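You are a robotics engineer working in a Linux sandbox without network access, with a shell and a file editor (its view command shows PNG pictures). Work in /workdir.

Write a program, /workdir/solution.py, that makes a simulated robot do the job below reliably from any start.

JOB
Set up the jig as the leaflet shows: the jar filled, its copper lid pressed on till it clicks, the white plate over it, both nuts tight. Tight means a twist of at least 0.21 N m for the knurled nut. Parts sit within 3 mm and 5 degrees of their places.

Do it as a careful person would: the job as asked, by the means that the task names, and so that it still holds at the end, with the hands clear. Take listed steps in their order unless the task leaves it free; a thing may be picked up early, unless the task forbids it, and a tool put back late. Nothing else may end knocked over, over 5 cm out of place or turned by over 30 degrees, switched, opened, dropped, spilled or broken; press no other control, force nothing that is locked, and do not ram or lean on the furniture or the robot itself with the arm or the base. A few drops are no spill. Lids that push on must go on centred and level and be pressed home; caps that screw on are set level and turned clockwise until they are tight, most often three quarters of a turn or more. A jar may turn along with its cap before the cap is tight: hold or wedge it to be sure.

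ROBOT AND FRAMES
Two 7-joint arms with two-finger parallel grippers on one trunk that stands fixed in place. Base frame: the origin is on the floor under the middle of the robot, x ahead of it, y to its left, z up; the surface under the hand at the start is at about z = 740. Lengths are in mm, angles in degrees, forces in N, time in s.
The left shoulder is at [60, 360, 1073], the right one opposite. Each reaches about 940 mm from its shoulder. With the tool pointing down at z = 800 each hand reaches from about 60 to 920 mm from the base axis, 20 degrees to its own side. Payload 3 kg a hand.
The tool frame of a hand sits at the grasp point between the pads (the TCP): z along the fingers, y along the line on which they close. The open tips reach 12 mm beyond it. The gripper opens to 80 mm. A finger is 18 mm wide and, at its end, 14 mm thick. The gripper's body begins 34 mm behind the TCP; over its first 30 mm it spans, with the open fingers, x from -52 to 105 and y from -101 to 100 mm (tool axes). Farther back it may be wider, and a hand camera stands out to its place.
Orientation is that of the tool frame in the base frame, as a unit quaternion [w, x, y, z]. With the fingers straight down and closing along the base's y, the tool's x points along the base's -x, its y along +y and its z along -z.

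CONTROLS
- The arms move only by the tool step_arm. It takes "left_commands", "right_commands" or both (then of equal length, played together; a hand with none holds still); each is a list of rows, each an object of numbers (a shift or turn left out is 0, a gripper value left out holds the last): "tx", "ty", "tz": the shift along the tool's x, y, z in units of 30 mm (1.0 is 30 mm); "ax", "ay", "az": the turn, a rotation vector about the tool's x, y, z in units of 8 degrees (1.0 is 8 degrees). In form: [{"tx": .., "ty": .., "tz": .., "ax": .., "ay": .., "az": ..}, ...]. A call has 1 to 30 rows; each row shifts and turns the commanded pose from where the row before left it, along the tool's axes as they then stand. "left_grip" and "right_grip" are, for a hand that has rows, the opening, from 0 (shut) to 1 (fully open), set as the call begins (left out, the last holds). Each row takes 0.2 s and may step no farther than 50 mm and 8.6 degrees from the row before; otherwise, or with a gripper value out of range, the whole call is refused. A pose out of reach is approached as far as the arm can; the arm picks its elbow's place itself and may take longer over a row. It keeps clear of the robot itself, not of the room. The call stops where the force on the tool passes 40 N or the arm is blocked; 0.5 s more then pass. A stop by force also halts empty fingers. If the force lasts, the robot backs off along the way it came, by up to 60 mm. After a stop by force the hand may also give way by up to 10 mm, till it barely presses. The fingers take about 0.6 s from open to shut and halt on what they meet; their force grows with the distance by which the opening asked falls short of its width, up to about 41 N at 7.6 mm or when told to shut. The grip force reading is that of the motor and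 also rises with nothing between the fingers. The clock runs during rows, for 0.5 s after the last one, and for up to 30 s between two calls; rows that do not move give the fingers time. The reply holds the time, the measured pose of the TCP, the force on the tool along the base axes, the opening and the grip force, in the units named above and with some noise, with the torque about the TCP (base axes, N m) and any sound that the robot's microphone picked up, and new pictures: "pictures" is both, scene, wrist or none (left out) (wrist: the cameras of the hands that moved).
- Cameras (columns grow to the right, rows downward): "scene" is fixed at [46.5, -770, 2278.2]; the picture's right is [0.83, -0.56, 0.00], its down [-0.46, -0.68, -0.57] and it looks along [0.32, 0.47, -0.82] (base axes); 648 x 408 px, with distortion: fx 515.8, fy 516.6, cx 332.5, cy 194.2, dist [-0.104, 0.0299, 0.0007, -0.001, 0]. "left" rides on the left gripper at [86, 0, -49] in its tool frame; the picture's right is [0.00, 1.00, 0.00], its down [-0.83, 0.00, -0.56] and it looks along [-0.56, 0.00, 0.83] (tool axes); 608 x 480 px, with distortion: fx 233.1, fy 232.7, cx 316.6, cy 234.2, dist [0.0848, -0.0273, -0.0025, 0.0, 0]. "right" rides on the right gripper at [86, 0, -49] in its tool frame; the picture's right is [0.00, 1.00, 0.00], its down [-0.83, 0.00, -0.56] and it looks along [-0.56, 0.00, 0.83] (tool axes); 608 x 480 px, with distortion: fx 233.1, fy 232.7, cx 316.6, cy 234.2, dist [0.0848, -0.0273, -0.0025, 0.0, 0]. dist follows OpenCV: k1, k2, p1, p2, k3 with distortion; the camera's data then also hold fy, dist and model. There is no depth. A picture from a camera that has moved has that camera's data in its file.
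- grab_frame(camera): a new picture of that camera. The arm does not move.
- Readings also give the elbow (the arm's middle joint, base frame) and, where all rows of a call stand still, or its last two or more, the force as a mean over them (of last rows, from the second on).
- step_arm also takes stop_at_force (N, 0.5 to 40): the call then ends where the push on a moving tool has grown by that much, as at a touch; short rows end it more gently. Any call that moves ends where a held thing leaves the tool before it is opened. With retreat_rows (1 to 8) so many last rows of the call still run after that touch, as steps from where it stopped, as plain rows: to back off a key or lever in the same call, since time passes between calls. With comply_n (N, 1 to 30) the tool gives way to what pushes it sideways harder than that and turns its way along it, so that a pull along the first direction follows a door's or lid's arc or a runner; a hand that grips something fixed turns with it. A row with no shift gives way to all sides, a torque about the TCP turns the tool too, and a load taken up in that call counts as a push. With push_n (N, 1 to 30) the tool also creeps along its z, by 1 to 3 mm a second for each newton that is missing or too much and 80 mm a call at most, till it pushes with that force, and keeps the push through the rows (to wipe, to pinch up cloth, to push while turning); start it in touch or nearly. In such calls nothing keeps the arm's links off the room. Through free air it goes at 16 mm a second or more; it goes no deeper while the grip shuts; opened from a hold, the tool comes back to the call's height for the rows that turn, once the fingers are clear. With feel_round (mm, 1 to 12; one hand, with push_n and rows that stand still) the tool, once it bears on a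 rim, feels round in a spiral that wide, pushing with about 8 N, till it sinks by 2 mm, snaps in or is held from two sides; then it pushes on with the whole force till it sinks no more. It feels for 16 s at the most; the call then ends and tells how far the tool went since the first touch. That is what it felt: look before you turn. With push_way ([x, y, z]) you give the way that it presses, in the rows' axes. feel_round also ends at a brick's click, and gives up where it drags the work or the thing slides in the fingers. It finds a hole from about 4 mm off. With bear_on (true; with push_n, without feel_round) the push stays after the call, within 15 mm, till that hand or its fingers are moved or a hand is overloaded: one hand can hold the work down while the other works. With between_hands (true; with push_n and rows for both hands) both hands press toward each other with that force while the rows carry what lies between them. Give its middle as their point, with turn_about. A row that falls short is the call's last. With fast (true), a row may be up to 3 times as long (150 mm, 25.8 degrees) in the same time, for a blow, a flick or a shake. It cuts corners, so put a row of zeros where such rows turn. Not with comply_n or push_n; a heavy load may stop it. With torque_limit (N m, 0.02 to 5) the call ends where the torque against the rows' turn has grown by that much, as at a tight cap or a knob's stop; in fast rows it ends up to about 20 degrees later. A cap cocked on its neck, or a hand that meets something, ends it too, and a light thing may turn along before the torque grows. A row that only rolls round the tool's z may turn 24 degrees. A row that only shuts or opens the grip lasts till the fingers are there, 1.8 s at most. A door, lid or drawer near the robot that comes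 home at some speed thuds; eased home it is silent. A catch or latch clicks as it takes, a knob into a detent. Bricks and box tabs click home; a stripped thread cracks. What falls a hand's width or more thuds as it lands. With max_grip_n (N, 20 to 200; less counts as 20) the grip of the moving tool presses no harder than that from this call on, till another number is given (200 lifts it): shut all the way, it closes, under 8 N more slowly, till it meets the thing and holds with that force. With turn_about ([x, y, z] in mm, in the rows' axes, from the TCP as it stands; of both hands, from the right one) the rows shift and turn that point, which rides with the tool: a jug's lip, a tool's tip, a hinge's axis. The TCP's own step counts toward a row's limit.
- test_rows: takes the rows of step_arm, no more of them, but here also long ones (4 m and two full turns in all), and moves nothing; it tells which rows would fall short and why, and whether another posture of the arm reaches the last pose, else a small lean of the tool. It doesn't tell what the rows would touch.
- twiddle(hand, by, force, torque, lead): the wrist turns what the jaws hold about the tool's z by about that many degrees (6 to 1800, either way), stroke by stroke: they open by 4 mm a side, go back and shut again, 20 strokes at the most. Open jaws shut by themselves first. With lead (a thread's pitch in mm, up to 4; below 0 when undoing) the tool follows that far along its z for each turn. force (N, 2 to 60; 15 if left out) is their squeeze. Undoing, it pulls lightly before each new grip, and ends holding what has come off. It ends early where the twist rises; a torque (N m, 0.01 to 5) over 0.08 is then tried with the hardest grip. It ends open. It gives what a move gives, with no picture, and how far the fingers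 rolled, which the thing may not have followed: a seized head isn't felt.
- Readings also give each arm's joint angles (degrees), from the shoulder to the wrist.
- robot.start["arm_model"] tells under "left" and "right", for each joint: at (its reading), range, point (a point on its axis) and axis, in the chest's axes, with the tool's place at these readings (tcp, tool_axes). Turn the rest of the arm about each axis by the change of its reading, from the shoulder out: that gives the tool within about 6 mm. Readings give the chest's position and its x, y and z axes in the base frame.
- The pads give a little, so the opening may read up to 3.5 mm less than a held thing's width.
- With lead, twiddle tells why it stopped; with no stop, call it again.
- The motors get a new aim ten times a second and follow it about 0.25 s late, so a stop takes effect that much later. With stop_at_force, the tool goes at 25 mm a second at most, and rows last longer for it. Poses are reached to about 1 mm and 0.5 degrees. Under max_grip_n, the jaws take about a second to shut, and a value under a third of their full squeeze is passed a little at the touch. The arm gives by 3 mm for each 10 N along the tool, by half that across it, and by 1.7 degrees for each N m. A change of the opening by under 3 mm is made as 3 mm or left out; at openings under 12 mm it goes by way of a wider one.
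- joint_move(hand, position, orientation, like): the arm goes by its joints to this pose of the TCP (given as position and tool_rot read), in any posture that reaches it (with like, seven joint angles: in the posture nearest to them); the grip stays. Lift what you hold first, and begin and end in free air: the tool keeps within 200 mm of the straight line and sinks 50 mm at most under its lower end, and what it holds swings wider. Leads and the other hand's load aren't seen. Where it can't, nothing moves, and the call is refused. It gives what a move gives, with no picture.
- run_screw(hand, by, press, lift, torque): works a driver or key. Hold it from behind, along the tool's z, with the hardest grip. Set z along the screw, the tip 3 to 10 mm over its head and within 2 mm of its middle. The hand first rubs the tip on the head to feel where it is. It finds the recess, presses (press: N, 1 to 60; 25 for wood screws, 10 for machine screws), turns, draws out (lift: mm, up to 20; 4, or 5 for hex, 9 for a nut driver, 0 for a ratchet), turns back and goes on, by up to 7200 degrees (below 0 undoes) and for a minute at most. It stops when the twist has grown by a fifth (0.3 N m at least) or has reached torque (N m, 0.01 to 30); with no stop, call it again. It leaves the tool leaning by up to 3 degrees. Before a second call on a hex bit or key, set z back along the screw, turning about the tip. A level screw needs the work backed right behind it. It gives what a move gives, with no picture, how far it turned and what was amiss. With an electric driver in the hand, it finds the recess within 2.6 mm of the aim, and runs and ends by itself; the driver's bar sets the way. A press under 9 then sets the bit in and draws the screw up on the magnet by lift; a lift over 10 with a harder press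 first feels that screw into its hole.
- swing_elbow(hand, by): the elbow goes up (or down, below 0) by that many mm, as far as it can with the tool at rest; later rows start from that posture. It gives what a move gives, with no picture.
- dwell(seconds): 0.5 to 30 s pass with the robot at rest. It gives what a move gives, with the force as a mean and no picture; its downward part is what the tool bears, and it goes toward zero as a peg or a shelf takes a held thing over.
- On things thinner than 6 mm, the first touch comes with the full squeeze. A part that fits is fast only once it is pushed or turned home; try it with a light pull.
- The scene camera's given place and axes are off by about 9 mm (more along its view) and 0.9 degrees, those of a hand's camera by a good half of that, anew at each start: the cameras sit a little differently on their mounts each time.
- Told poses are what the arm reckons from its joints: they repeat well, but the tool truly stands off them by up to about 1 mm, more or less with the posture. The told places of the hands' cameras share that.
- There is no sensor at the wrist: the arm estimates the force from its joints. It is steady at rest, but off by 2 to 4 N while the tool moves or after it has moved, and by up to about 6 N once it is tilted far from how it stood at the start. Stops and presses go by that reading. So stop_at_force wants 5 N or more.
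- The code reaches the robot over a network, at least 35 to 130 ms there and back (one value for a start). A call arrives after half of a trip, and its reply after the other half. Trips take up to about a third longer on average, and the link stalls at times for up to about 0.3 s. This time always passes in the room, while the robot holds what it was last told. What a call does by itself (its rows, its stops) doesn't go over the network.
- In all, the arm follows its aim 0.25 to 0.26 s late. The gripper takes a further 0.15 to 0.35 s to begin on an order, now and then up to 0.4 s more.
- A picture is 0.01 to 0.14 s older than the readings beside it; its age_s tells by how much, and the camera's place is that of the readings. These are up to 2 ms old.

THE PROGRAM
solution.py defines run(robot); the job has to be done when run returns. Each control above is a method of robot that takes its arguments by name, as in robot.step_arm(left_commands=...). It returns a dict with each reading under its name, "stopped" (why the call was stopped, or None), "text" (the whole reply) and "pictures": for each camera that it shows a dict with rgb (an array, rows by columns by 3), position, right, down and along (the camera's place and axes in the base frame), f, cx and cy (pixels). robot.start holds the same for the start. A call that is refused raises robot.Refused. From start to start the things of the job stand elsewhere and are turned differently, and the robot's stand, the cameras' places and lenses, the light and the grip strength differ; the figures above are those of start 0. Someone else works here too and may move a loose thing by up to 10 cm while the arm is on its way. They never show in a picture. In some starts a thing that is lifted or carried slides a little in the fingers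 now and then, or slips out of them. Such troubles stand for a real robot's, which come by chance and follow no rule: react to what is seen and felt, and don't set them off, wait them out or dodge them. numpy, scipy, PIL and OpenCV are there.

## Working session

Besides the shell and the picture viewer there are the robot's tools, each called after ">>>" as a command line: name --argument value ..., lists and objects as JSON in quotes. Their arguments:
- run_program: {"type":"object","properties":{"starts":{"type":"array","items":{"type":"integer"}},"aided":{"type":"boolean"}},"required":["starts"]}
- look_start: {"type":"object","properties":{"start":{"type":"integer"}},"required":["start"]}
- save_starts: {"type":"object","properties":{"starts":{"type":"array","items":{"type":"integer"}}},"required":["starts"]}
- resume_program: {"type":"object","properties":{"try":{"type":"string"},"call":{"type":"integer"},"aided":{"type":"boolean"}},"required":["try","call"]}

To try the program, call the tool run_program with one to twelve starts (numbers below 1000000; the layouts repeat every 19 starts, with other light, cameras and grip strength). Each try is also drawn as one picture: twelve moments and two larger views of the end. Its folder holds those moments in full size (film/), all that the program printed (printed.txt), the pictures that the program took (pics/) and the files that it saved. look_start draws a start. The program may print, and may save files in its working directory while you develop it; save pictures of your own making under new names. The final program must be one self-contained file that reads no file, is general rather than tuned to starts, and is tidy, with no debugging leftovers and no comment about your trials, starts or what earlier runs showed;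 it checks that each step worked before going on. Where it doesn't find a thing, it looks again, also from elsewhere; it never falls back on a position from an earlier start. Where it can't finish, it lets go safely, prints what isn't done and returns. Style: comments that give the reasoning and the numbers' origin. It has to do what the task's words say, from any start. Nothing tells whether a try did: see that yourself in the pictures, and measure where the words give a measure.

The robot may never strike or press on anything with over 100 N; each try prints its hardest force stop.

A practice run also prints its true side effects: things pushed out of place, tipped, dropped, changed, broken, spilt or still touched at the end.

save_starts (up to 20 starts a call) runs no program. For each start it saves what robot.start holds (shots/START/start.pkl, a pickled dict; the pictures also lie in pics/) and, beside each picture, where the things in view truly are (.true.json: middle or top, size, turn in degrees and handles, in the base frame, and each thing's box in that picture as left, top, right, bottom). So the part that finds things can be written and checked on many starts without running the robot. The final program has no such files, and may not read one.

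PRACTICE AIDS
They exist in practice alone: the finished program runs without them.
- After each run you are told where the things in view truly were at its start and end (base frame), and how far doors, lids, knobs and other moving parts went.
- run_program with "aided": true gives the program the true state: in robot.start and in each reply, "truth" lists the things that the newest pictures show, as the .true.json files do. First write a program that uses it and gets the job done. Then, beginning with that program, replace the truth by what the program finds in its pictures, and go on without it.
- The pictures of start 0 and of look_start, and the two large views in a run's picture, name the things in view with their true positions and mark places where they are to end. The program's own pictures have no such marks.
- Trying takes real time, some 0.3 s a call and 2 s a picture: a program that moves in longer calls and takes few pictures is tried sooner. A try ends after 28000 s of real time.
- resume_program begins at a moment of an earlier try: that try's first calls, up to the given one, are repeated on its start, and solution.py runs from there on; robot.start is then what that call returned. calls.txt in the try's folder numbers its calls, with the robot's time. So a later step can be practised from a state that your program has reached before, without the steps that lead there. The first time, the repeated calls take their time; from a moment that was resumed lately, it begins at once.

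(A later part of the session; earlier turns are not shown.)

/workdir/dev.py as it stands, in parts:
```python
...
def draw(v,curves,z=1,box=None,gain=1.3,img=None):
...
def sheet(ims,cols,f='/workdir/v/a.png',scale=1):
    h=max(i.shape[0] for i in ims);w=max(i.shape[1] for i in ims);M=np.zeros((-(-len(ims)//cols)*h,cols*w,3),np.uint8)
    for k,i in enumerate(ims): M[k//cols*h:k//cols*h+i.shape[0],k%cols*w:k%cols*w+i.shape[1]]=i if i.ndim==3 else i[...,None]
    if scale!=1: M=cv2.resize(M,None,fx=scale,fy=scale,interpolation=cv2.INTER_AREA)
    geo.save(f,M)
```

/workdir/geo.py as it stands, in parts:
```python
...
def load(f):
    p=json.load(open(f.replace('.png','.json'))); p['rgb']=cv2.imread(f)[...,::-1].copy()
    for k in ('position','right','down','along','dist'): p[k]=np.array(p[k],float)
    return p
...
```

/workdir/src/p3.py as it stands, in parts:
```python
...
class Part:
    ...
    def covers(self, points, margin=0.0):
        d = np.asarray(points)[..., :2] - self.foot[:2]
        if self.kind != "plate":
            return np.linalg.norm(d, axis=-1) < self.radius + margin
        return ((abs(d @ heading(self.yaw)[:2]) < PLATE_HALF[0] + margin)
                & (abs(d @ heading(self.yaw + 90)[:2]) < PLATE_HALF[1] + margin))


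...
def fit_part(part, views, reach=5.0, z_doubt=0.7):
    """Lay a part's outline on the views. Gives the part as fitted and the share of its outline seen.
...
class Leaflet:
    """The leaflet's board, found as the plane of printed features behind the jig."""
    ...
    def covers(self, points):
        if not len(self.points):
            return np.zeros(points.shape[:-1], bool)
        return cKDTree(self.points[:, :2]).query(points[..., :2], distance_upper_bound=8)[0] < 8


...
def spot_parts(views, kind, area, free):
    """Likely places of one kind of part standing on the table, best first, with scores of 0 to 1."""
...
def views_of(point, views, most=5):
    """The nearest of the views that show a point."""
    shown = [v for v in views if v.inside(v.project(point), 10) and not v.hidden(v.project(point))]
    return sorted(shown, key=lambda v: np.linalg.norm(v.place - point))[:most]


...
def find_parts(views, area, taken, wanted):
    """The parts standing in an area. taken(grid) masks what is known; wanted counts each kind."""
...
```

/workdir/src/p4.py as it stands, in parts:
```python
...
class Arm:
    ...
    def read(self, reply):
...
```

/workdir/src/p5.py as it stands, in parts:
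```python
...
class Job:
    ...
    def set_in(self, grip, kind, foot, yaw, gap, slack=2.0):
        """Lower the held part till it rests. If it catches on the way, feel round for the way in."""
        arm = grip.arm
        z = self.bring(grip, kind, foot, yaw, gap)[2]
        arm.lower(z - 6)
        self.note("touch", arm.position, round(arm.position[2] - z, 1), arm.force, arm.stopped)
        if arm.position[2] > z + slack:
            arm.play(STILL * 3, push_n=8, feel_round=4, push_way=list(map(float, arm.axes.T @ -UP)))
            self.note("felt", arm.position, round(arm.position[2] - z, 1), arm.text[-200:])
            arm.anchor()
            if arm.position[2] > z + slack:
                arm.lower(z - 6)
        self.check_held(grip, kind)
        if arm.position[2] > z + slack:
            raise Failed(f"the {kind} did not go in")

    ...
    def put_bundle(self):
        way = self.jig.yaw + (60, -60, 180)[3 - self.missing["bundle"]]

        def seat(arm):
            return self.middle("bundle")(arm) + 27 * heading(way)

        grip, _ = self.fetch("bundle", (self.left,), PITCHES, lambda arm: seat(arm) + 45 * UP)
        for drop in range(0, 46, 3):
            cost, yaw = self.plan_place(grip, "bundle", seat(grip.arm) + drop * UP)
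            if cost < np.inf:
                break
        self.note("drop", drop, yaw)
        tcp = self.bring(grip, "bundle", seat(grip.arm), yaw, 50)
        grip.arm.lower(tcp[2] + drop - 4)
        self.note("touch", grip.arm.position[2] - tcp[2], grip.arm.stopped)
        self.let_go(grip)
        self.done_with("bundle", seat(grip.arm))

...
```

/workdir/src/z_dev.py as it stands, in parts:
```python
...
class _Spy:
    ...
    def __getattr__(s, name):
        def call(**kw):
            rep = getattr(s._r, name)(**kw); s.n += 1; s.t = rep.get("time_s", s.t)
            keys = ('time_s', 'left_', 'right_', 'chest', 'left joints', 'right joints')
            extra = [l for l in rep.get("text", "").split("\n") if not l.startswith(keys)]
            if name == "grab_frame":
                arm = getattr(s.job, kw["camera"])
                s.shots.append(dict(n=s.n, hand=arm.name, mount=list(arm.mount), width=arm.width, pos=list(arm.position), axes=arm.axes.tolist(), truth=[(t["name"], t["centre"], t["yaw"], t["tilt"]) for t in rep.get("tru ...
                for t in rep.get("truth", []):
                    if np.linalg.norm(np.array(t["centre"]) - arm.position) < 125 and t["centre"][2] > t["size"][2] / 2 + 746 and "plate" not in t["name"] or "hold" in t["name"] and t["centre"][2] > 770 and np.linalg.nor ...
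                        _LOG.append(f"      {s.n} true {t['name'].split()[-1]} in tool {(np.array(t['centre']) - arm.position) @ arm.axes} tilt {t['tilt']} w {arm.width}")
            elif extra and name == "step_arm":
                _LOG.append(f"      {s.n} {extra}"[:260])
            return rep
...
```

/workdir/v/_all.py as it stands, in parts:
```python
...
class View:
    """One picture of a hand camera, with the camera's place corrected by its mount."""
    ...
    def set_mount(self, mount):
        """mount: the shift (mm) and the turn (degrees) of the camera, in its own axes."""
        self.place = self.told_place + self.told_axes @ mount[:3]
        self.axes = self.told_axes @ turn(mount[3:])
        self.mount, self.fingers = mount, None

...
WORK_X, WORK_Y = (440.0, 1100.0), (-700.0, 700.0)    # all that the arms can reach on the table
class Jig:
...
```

```bash
cd /workdir; sed -i 's/            elif extra and name == "step_arm":/            elif extra and name == "step_arm":\n                extra = [l.replace("the force on the tool changed by as much as was asked", "touch").split("; the commanded")[0] for l in extra if not l.startswith("stops so far")]\n                if not extra: return rep/' src/z_dev.py; sed -i 's/arm.force, arm.stopped)/arm.force)/; s/grip.arm.position\[2\] - tcp\[2\], grip.arm.stopped)/round(grip.arm.position[2] - tcp[2], 1))/' src/p5.py; grep -v "stops so far: ..........................\]$" runs/014_start0/log.txt | head -62 | cut -c1-150; head -30 runs/014_start4/log.txt| cut -c1-150
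```

```text
0 == finding the jig and the parts
38 == the ring
38 plan ring at (848, -197) right 6.3 67.5 18 [ 0.  61.4 20.1] 45.0
40 look 0 [ 847.5 -197.2  740.1] 0.95 0.95 -0.72
45 look 1 [ 847.6 -197.3  740.3] 0.87 0.81 -0.85
47 look 2 [ 847.6 -197.4  740.4] 0.8 0.82 -0.78
52 grip 11.2 [ 790.6 -173.3  760. ] [ 0.8 -0.9 -0.8] [0.1 0.1 0.3]
      56 true ring in tool [  1.2 -60.9  11.5] tilt 0 w 10.8
      62 true ring in tool [  1.8 -60.7  11.4] tilt 0 w 11.2
      63 ["stopped in row 6 (right hand): the force on the tool changed by as much as was asked; the commanded pose now lies on the row's line, as far
63 touch [698.2  93.7 774.6] 3.3 [-0.1  0.4 -0.6] stopped in row 6 (right hand): the force on the tool changed by as much as was asked; the commanded 
      64 ['the right tool went since the first touch: [-2.8, -1.4, -2.4]', 'stopped in row 3 (right hand): it sank and bears again, or is held from tw
64 felt [695.3  92.3 771.5] 0.2 .2]|chest axes: [[1.0, 0.0001, 0.0], [-0.0001, 1.0, 0.0], [0.0, 0.0, 1.0]]|stopped in row 3 (right hand): it sank and 
68 == the jar
68 plan jar at (803, 290) left 0.2 -60.0 0 [  0.  -53.5 134. ] -58.24501546735351
71 look 0 [803.3 288.9 741.7] 0.63 0.64 -0.19
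76 look 1 [803.1 288.9 741.8] 0.57 0.53 -0.12
78 look 2 [803.1 289.  741.7] 0.54 0.43 -0.17
83 grip 1.6 [756.1 262.9 875.3] [-2.  -0.1  1.2] [ 0.2 -0.5  0.1]
      87 true jar in tool [-0.  53.  64.1] tilt 1 w 1.6
      93 true jar in tool [-0.7 52.7 64.9] tilt 1 w 1.6
      94 ["stopped in row 9 (left hand): the force on the tool changed by as much as was asked; the commanded pose now lies on the row's line, as far 
94 touch [694.2  23.4 891.2] 1.3 [-3.5  0.   1.2] stopped in row 9 (left hand): the force on the tool changed by as much as was asked; the commanded p
98 == bundle 1
98 plan bundle at (798, 406) left 0.2 -15.0 0 [  0.   0. 110.] -30.0
100 look 0 [797.9 406.2 740.3] 0.56 0.56 0.42
104 look 1 [797.6 406.  740.3] 0.54 0.46 0.09
106 look 2 [797.6 405.9 740.1] 0.51 0.46 0.04
111 grip 43.2 [797.9 405.7 850.4] [-1.5  0.9 -1.1] [ 0.  -0.3 -0. ]
      115 true bundle in tool [-1.   0.3 55.3] tilt 1 w 43.2
115 drop 42 -37.5
      121 true jar in tool [ -1.4 -26.5  92.9] tilt 0 w 43.2
      121 true bundle in tool [-0.7 -0.6 54.9] tilt 0 w 43.2
122 touch 39.641398202960545 None
126 == bundle 2
126 plan bundle at (592, 375) left 2.2 -15.0 0 [  0.   0. 110.] -52.5
128 look 0 [592.2 374.5 740.2] 0.56 0.56 0.37
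132 look 1 [592.1 374.5 740.1] 0.52 0.47 0.08
134 look 2 [592.1 374.4 740.1] 0.53 0.49 0.09
139 grip 43.2 [592.4 374.2 850.6] [-2.2  0.2 -0.4] [ 0.1 -0.3 -0.1]
      143 true bundle in tool [-0.1  0.1 55.7] tilt 1 w 43.2
143 drop 42 -52.5
      149 true jar in tool [27.9  3.7 94.1] tilt 0 w 43.2
      149 true bundle in tool [-0.4 -0.4 55. ] tilt 0 w 43.2
      149 true bundle in tool [ 35.1  31.9 106.1] tilt 0 w 43.2
150 touch 39.52061022595376 None
154 == bundle 3
154 plan bundle at (672, 379) left 0.1 -15.0 0 [  0.   0. 110.] -45.0
156 look 0 [671.5 379.9 740.1] 0.63 0.63 0.33
161 look 1 [671.4 379.7 740.1] 0.57 0.47 0.12
163 look 2 [671.5 379.7 740. ] 0.54 0.46 -0.05
166 grip 42.4 [671.2 379.4 849.7] [-1.8  1.7  1.1] [-0.1 -0.2  0.1]
      170 true bundle in tool [-1.8 -0.2 54.8] tilt 0 w 42.4
170 drop 42 -52.5
      172 ['stops so far: 1, the hardest at 40 N', 'stopped in row 6 (left hand): the force on the tool passed its limit at 40 N (the readings are fro
      173 ['stops so far: 1, the hardest at 40 N']
      174 ['stops so far: 1, the hardest at 40 N']
      175 ['stops so far: 1, the hardest at 40 N']
      176 true jar in tool [-15.4  18.1 117.9] tilt 0 w 42.4
      176 true bundle in tool [-1.  -0.1 23.7] tilt 16 w 42.4
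      177 ['stops so far: 1, the hardest at 40 N', "stopped in row 3 (left hand): the force on the tool changed by as much as was asked; the commanded
177 touch 74.76952488901873 stopped in row 3 (left hand): the force on the tool changed by as much as was asked; the commanded pose now lies on the ro
0 == finding the jig and the parts
38 == the ring
38 plan ring at (828, -140) right 6.5 82.5 18 [ 0.  61.4 20.1] 45.0
40 look 0 [ 827.9 -140.2  739.5] 0.93 0.93 -0.43
45 look 1 [ 828.1 -140.   739.5] 0.85 0.79 -0.47
47 look 2 [ 828.2 -139.9  739.5] 0.83 0.79 -0.28
51 grip 10.9 [ 767.2 -133.3  760.3] [ 1.9 -2.5  2.6] [-0.   0.2 -0.1]
      55 true ring in tool [  1.5 -61.8  10.9] tilt 0 w 10.5
      61 true ring in tool [  1.3 -61.8  14. ] tilt 3 w 10.5
      62 ["stopped in row 4 (right hand): the force on the tool changed by as much as was asked; the commanded pose now lies on the row's line, as far
62 touch [694.6  93.2 778.7] 7.4 [ 0.8 -1.2 -0.1] stopped in row 4 (right hand): the force on the tool changed by as much as was asked; the commanded 
      63 ['the right tool went since the first touch: [0.0, 0.1, -1.0]']
63 felt [695.1  92.6 772.8] 1.5 l's z of: [150.0, -230.0]|the right tool went since the first touch: [0.0, 0.1, -1.0]|chest position: [-0.1, -0.4, 107
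67 == the jar
Traceback (most recent call last):
  File "solution.py", line 1306, in run
    job.run()
    ~~~~~~~^^
  File "solution.py", line 1264, in run
    step()
    ~~~~^^
  File "solution.py", line 1180, in put_jar
    grip, yaw = self.fetch("jar", (self.left, self.right), PITCHES, seat, label_to_front)
                ~~~~~~~~~~^^^^^^^^^^^^^^^^^^^^^^^^^^^^^^^^^^^^^^^^^^^^^^^^^^^^^^^^^^^^^^^
  File "solution.py", line 1125, in fetch
    parts, known = self.candidates(kind), {}
                   ~~~~~~~~~~~~~~~^^^^^^
  File "solution.py", line 991, in candidates
    raise Failed(f"no {kind} was found")
<run_path>.Failed: no jar was found
```

View /workdir/runs/014_start0/film.png

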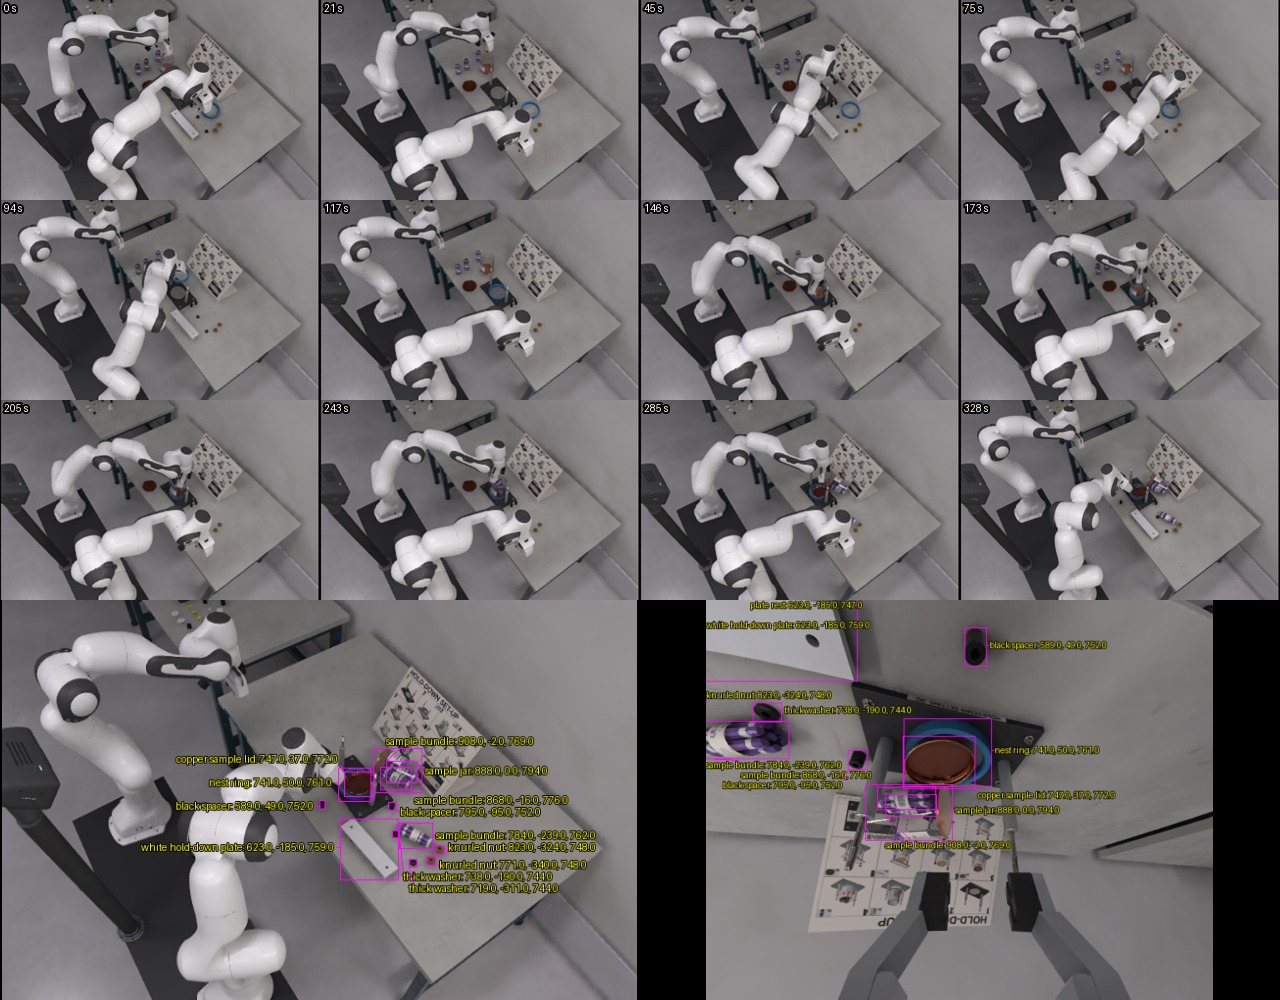

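```bash
cd /workdir; cat >> dev.py <<'E'
def shots(run):
    out={}
    for s in json.load(open(f'/workdir/runs/{run}/shots.json')):
        v=View(geo.load(f"/workdir/runs/{run}/pics/{s['n']:03d}_{s['hand']}.png"),np.array(s['mount']),s['width']);v.s=s;v.tcp=np.array(s['pos']);v.tool=np.array(s['axes']);out[s['n']]=v
    return out
E
cat > t6.py <<'E'
from dev import *
S=shots('014_start0');print(list(S))
for n in (126,154,170,176): print(n,[t[1:] for t in S[n].s['truth'] if 'bundle' in t[0] or 'jar' in t[0]],S[n].tcp)
sheet([draw(S[n],[]) for n in (121,126,149,154,170,176)],3,scale=.8)
S=shots('014_start4');V=[S[n] for n in S if n<=38]
C=pickle.load(open('v/cal.pkl','rb'))
for v in V: v.set_mount(C[4,v.s['hand']][0])
for k in('jar','lid'):
    for sc,p in spot_parts(V,k,(WORK_X,WORK_Y),lambda g:np.ones(g.shape[:2],bool)):
        q,sh=fit_part(p,views_of(p.foot,V),7);print(k,sc,p,q,sh)
E
python t6.py
```

```text
Traceback (most recent call last):
  File "/workdir/t6.py", line 2, in <module>
    S=shots('014_start0');print(list(S))
  File "/workdir/dev.py", line 30, in shots
    v=View(geo.load(f"/workdir/runs/{run}/pics/{s['n']:03d}_{s['hand']}.png"),np.array(s['mount']),s['width']);v.s=s;v.tcp=np.array(s['pos']);v.tool=np.array(s['axes']);out[s['n']]=v
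           ~~~~~~~~^^^^^^^^^^^^^^^^^^^^^^^^^^^^^^^^^^^^^^^^^^^^^^^^^^^^^^^^^^
  File "/workdir/geo.py", line 21, in load
    p=json.load(open(f.replace('.png','.json'))); p['rgb']=cv2.imread(f)[...,::-1].copy()
                ~~~~^^^^^^^^^^^^^^^^^^^^^^^^^^^
FileNotFoundError: [Errno 2] No such file or directory: '/workdir/runs/014_start0/pics/007_left.json'
```

View /workdir/v/a.png

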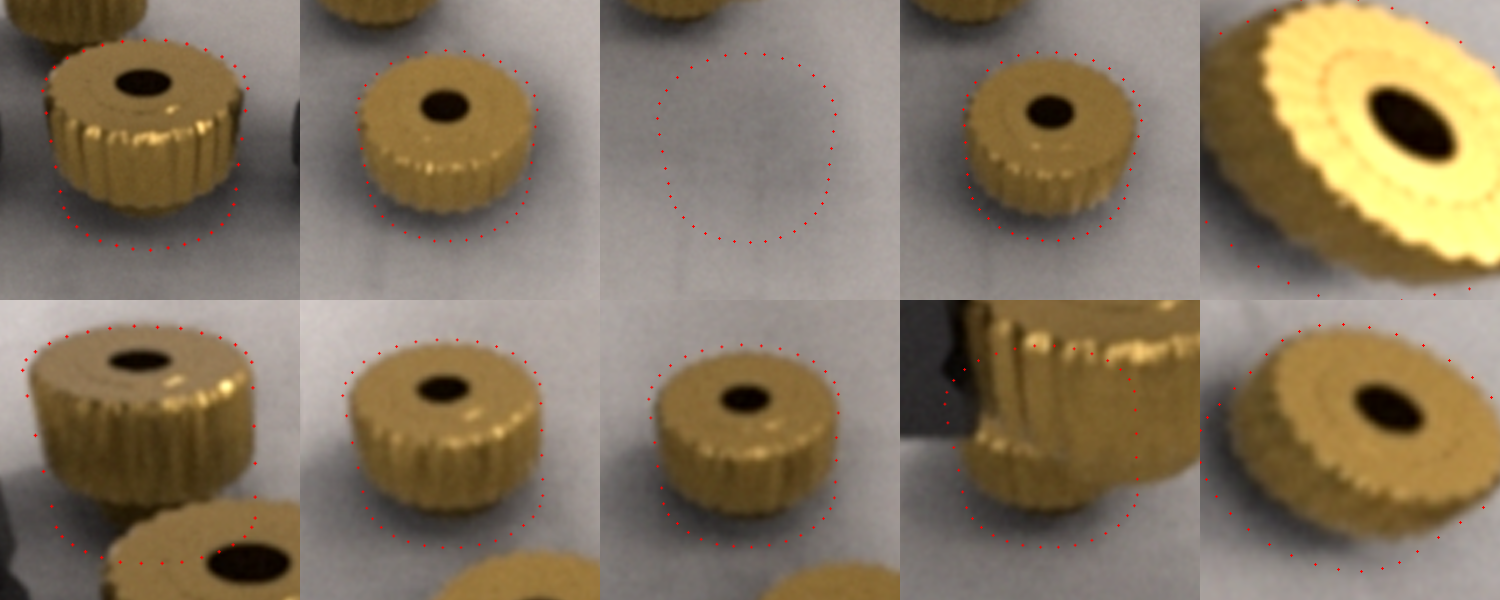

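```bash
cd /workdir; python - <<'E'
s=open('dev.py').read()
a=s.index('def shots')
s=s[:a]+'''def shots(run):
    out={};fs=sorted([f for f in glob.glob(f'/workdir/runs/{run}/pics/*.png') if '/000_' not in f],key=lambda f:int(f.split('/')[-1].split('_')[0]))
    for s,f in zip(json.load(open(f'/workdir/runs/{run}/shots.json')),fs):
        v=View(geo.load(f),np.array(s['mount']),s['width']);v.s=s;v.tcp=np.array(s['pos']);v.tool=np.array(s['axes']);out[s['n']]=v
    return out
'''
open('dev.py','w').write(s)
E
rm v/a.png; python t6.py; ls runs/014_start0/pics | head -14 | tr '\n' ' '; head -9 runs/014_start0/calls.txt
```

```text
[3, 5, 7, 9, 11, 13, 15, 17, 19, 22, 24, 26, 28, 30, 32, 34, 36, 38, 40, 45, 47, 53, 56, 62, 68, 71, 76, 78, 84, 87, 93, 98, 100, 104, 106, 112, 115, 121, 126, 128, 132, 134, 140, 143, 149, 154, 156, 161, 163, 167, 170, 176, 181, 183, 188, 190, 196, 199, 205, 212, 215, 218, 220, 226, 229, 235, 240]
126 [[[739.0, 52.0, 827.0], -90.0, 0], [[593.0, 373.0, 795.0], -76.0, 0], [[672.0, 378.0, 795.0], -93.0, 0], [[757.0, 75.0, 815.0], -97.0, 0]] [753.3  74.  971.1]
154 [[[738.0, 51.0, 827.0], -93.0, 0], [[744.0, 22.0, 815.0], -124.0, 0], [[672.0, 378.0, 795.0], -93.0, 0], [[757.0, 71.0, 815.0], -98.0, 0]] [753.4  27.3 971.1]
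170 [[[738.0, 51.0, 827.0], -93.0, 0], [[744.0, 22.0, 815.0], -124.0, 0], [[673.0, 379.0, 1011.0], -93.0, 0], [[757.0, 71.0, 815.0], -98.0, 0]] [ 671.5  379.5 1065.8]
176 [[[741.0, 48.0, 827.0], -92.0, 0], [[749.0, 18.0, 815.0], -123.0, 1], [[717.0, 50.0, 921.0], -128.0, 16], [[759.0, 68.0, 815.0], -98.0, 0]] [716.3  51.2 944.7]
jar 0.888153612613678 jar at (646, 332) jar at (648, 329) 0.17748091603053434
jar 0.6029366850852966 jar at (814, 286) jar at (813, 289) 0.6252723311546841
lid 0.9262164235115051 lid at (646, 330) lid at (647, 329) 0.6146179401993356
lid 0.581586480140686 lid at (812, 286) lid at (810, 288) 0.23411371237458195
000_left.json 000_left.png 000_right.json 000_right.png 000_scene.json 000_scene.png 003_left.json 003_left.png 005_left.json 005_left.png 008_left.json 008_left.png 011_left.json 011_left.png 1 1.7 s step_arm
2 3.1 s step_arm
3 3.2 s grab_frame
4 4.8 s step_arm
5 5.0 s grab_frame
6 7.8 s step_arm
7 7.9 s grab_frame
8 13.5 s step_arm
9 13.6 s grab_frame
```

View /workdir/v/a.png

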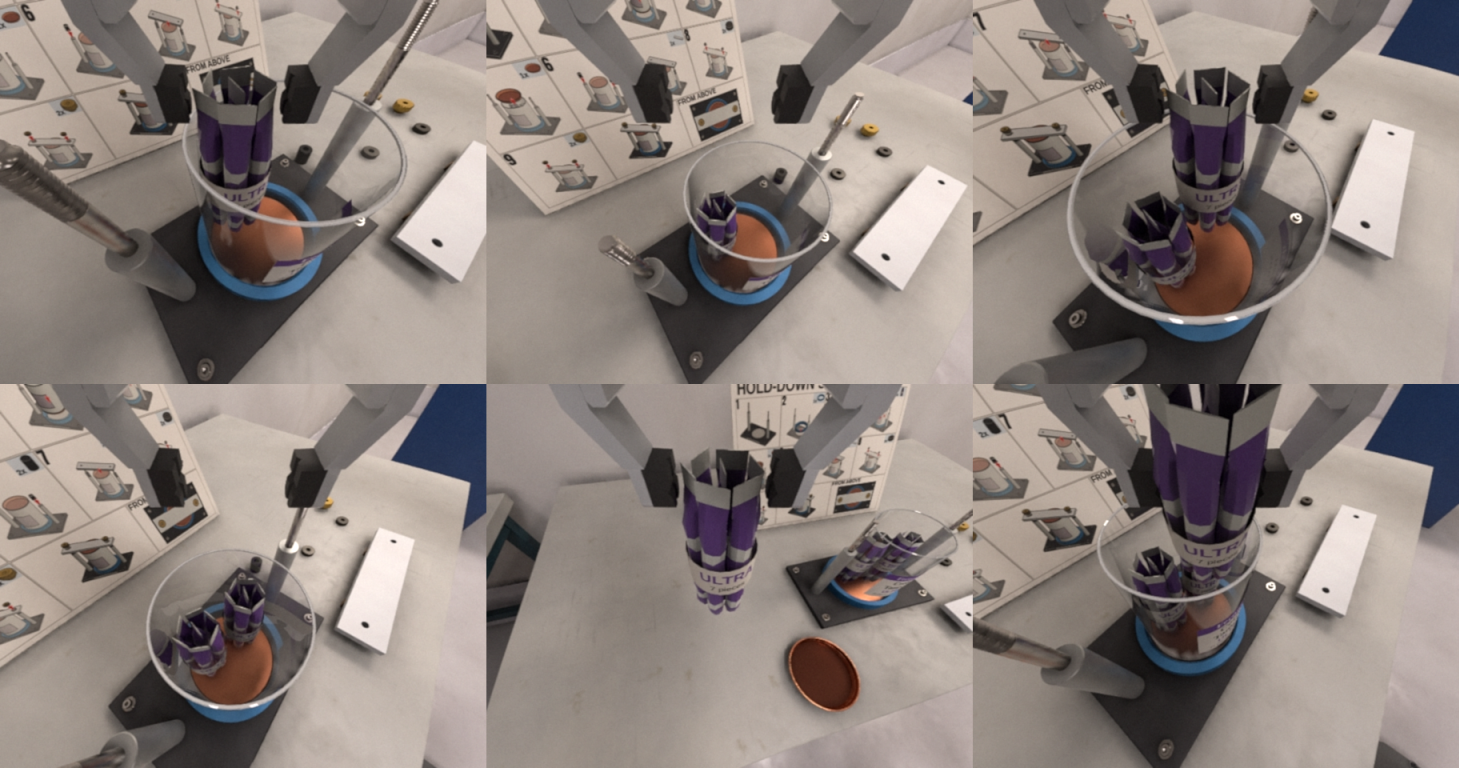

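```bash
cd /workdir; cat > t6.py <<'E'
from dev import *
S=shots('014_start4');V=[S[n] for n in S if n<=38]
M={v.s['hand']:v.s['mount'] for v in V};print(M)
for v in V: v.set_mount(np.array(M[v.s['hand']]))
L=Leaflet([V[i] for i in (0,1,7,8,9,10,16,17)],Jig(740,50,0));print(L.dbg)
found=[]
free=lambda g:~(((abs(g[...,0]-740)<80)&(abs(g[...,1]-50)<127))|L.covers(g))
for k in('jar','lid'):
    for sc,p in spot_parts(V,k,(WORK_X,WORK_Y),free):
        q,sh=fit_part(p,views_of(p.foot,V),7);print(k,sc,p,q,sh)
print([str(p) for p in find_parts(V,(WORK_X,WORK_Y),lambda g:~free(g),dict(ring=1,jar=1,lid=1,plate=1,bundle=3,nut=2,spacer=2,washer=2))])
print([(n,[t[1] for t in S[n].s['truth'] if 'jar' in t[0]]) for n in S if n>60][:8])
E
python t6.py; sed -n 12,16p runs/014_start4/log.txt | cut -c1-100
```

```text
{'left': [-0.12851519688714477, -3.4866930584505704, 0.17901070785297393, -0.12148687241363017, 0.3143819306796499, 0.32646687052054624], 'right': [-0.3392609903705608, 2.885894531368278, 1.6600010804819192, 0.5752605509167206, 0.8381904447138533, 0.04998610917377579]}
(916, 764, array([923.86, 164.1 , 740.  ]), array([ 976.13, -276.43,  740.  ]), np.float64(30.03538696806722))
jar 0.8850578665733337 jar at (646, 332) jar at (648, 330) 0.17208413001912046
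jar 0.6048853397369385 jar at (814, 286) jar at (813, 289) 0.6195652173913043
lid 0.9247553944587708 lid at (646, 330) lid at (647, 329) 0.5766666666666667
lid 0.5843101143836975 lid at (814, 286) lid at (811, 287) 0.25838926174496646
['ring at (828, -140)', 'lid at (647, 329)', 'jar at (813, 289)', 'plate at (602, -187)', 'bundle at (707, 469)', 'bundle at (630, 462)', 'bundle at (816, 432)', 'nut at (803, -272)', 'nut at (880, -287)', 'washer at (686, -258)', 'washer at (735, -266)', 'spacer at (668, -158)', 'spacer at (651, -24)']
[(61, [[814.0, 287.0, 811.0]]), (67, [[814.0, 287.0, 811.0]]), (69, [[814.0, 287.0, 811.0]]), (71, [[814.0, 287.0, 811.0]]), (73, [[814.0, 287.0, 811.0]]), (75, [[814.0, 287.0, 811.0]]), (77, [[814.0, 287.0, 811.0]]), (79, [[814.0, 287.0, 811.0]])]
      63 ['the right tool went since the first touch: [0.0, 0.1, -1.0]']
63 felt [695.1  92.6 772.8] 1.5 l's z of: [150.0, -230.0]|the right tool went since the first touch:
67 == the jar
Traceback (most recent call last):
  File "solution.py", line 1306, in run
```

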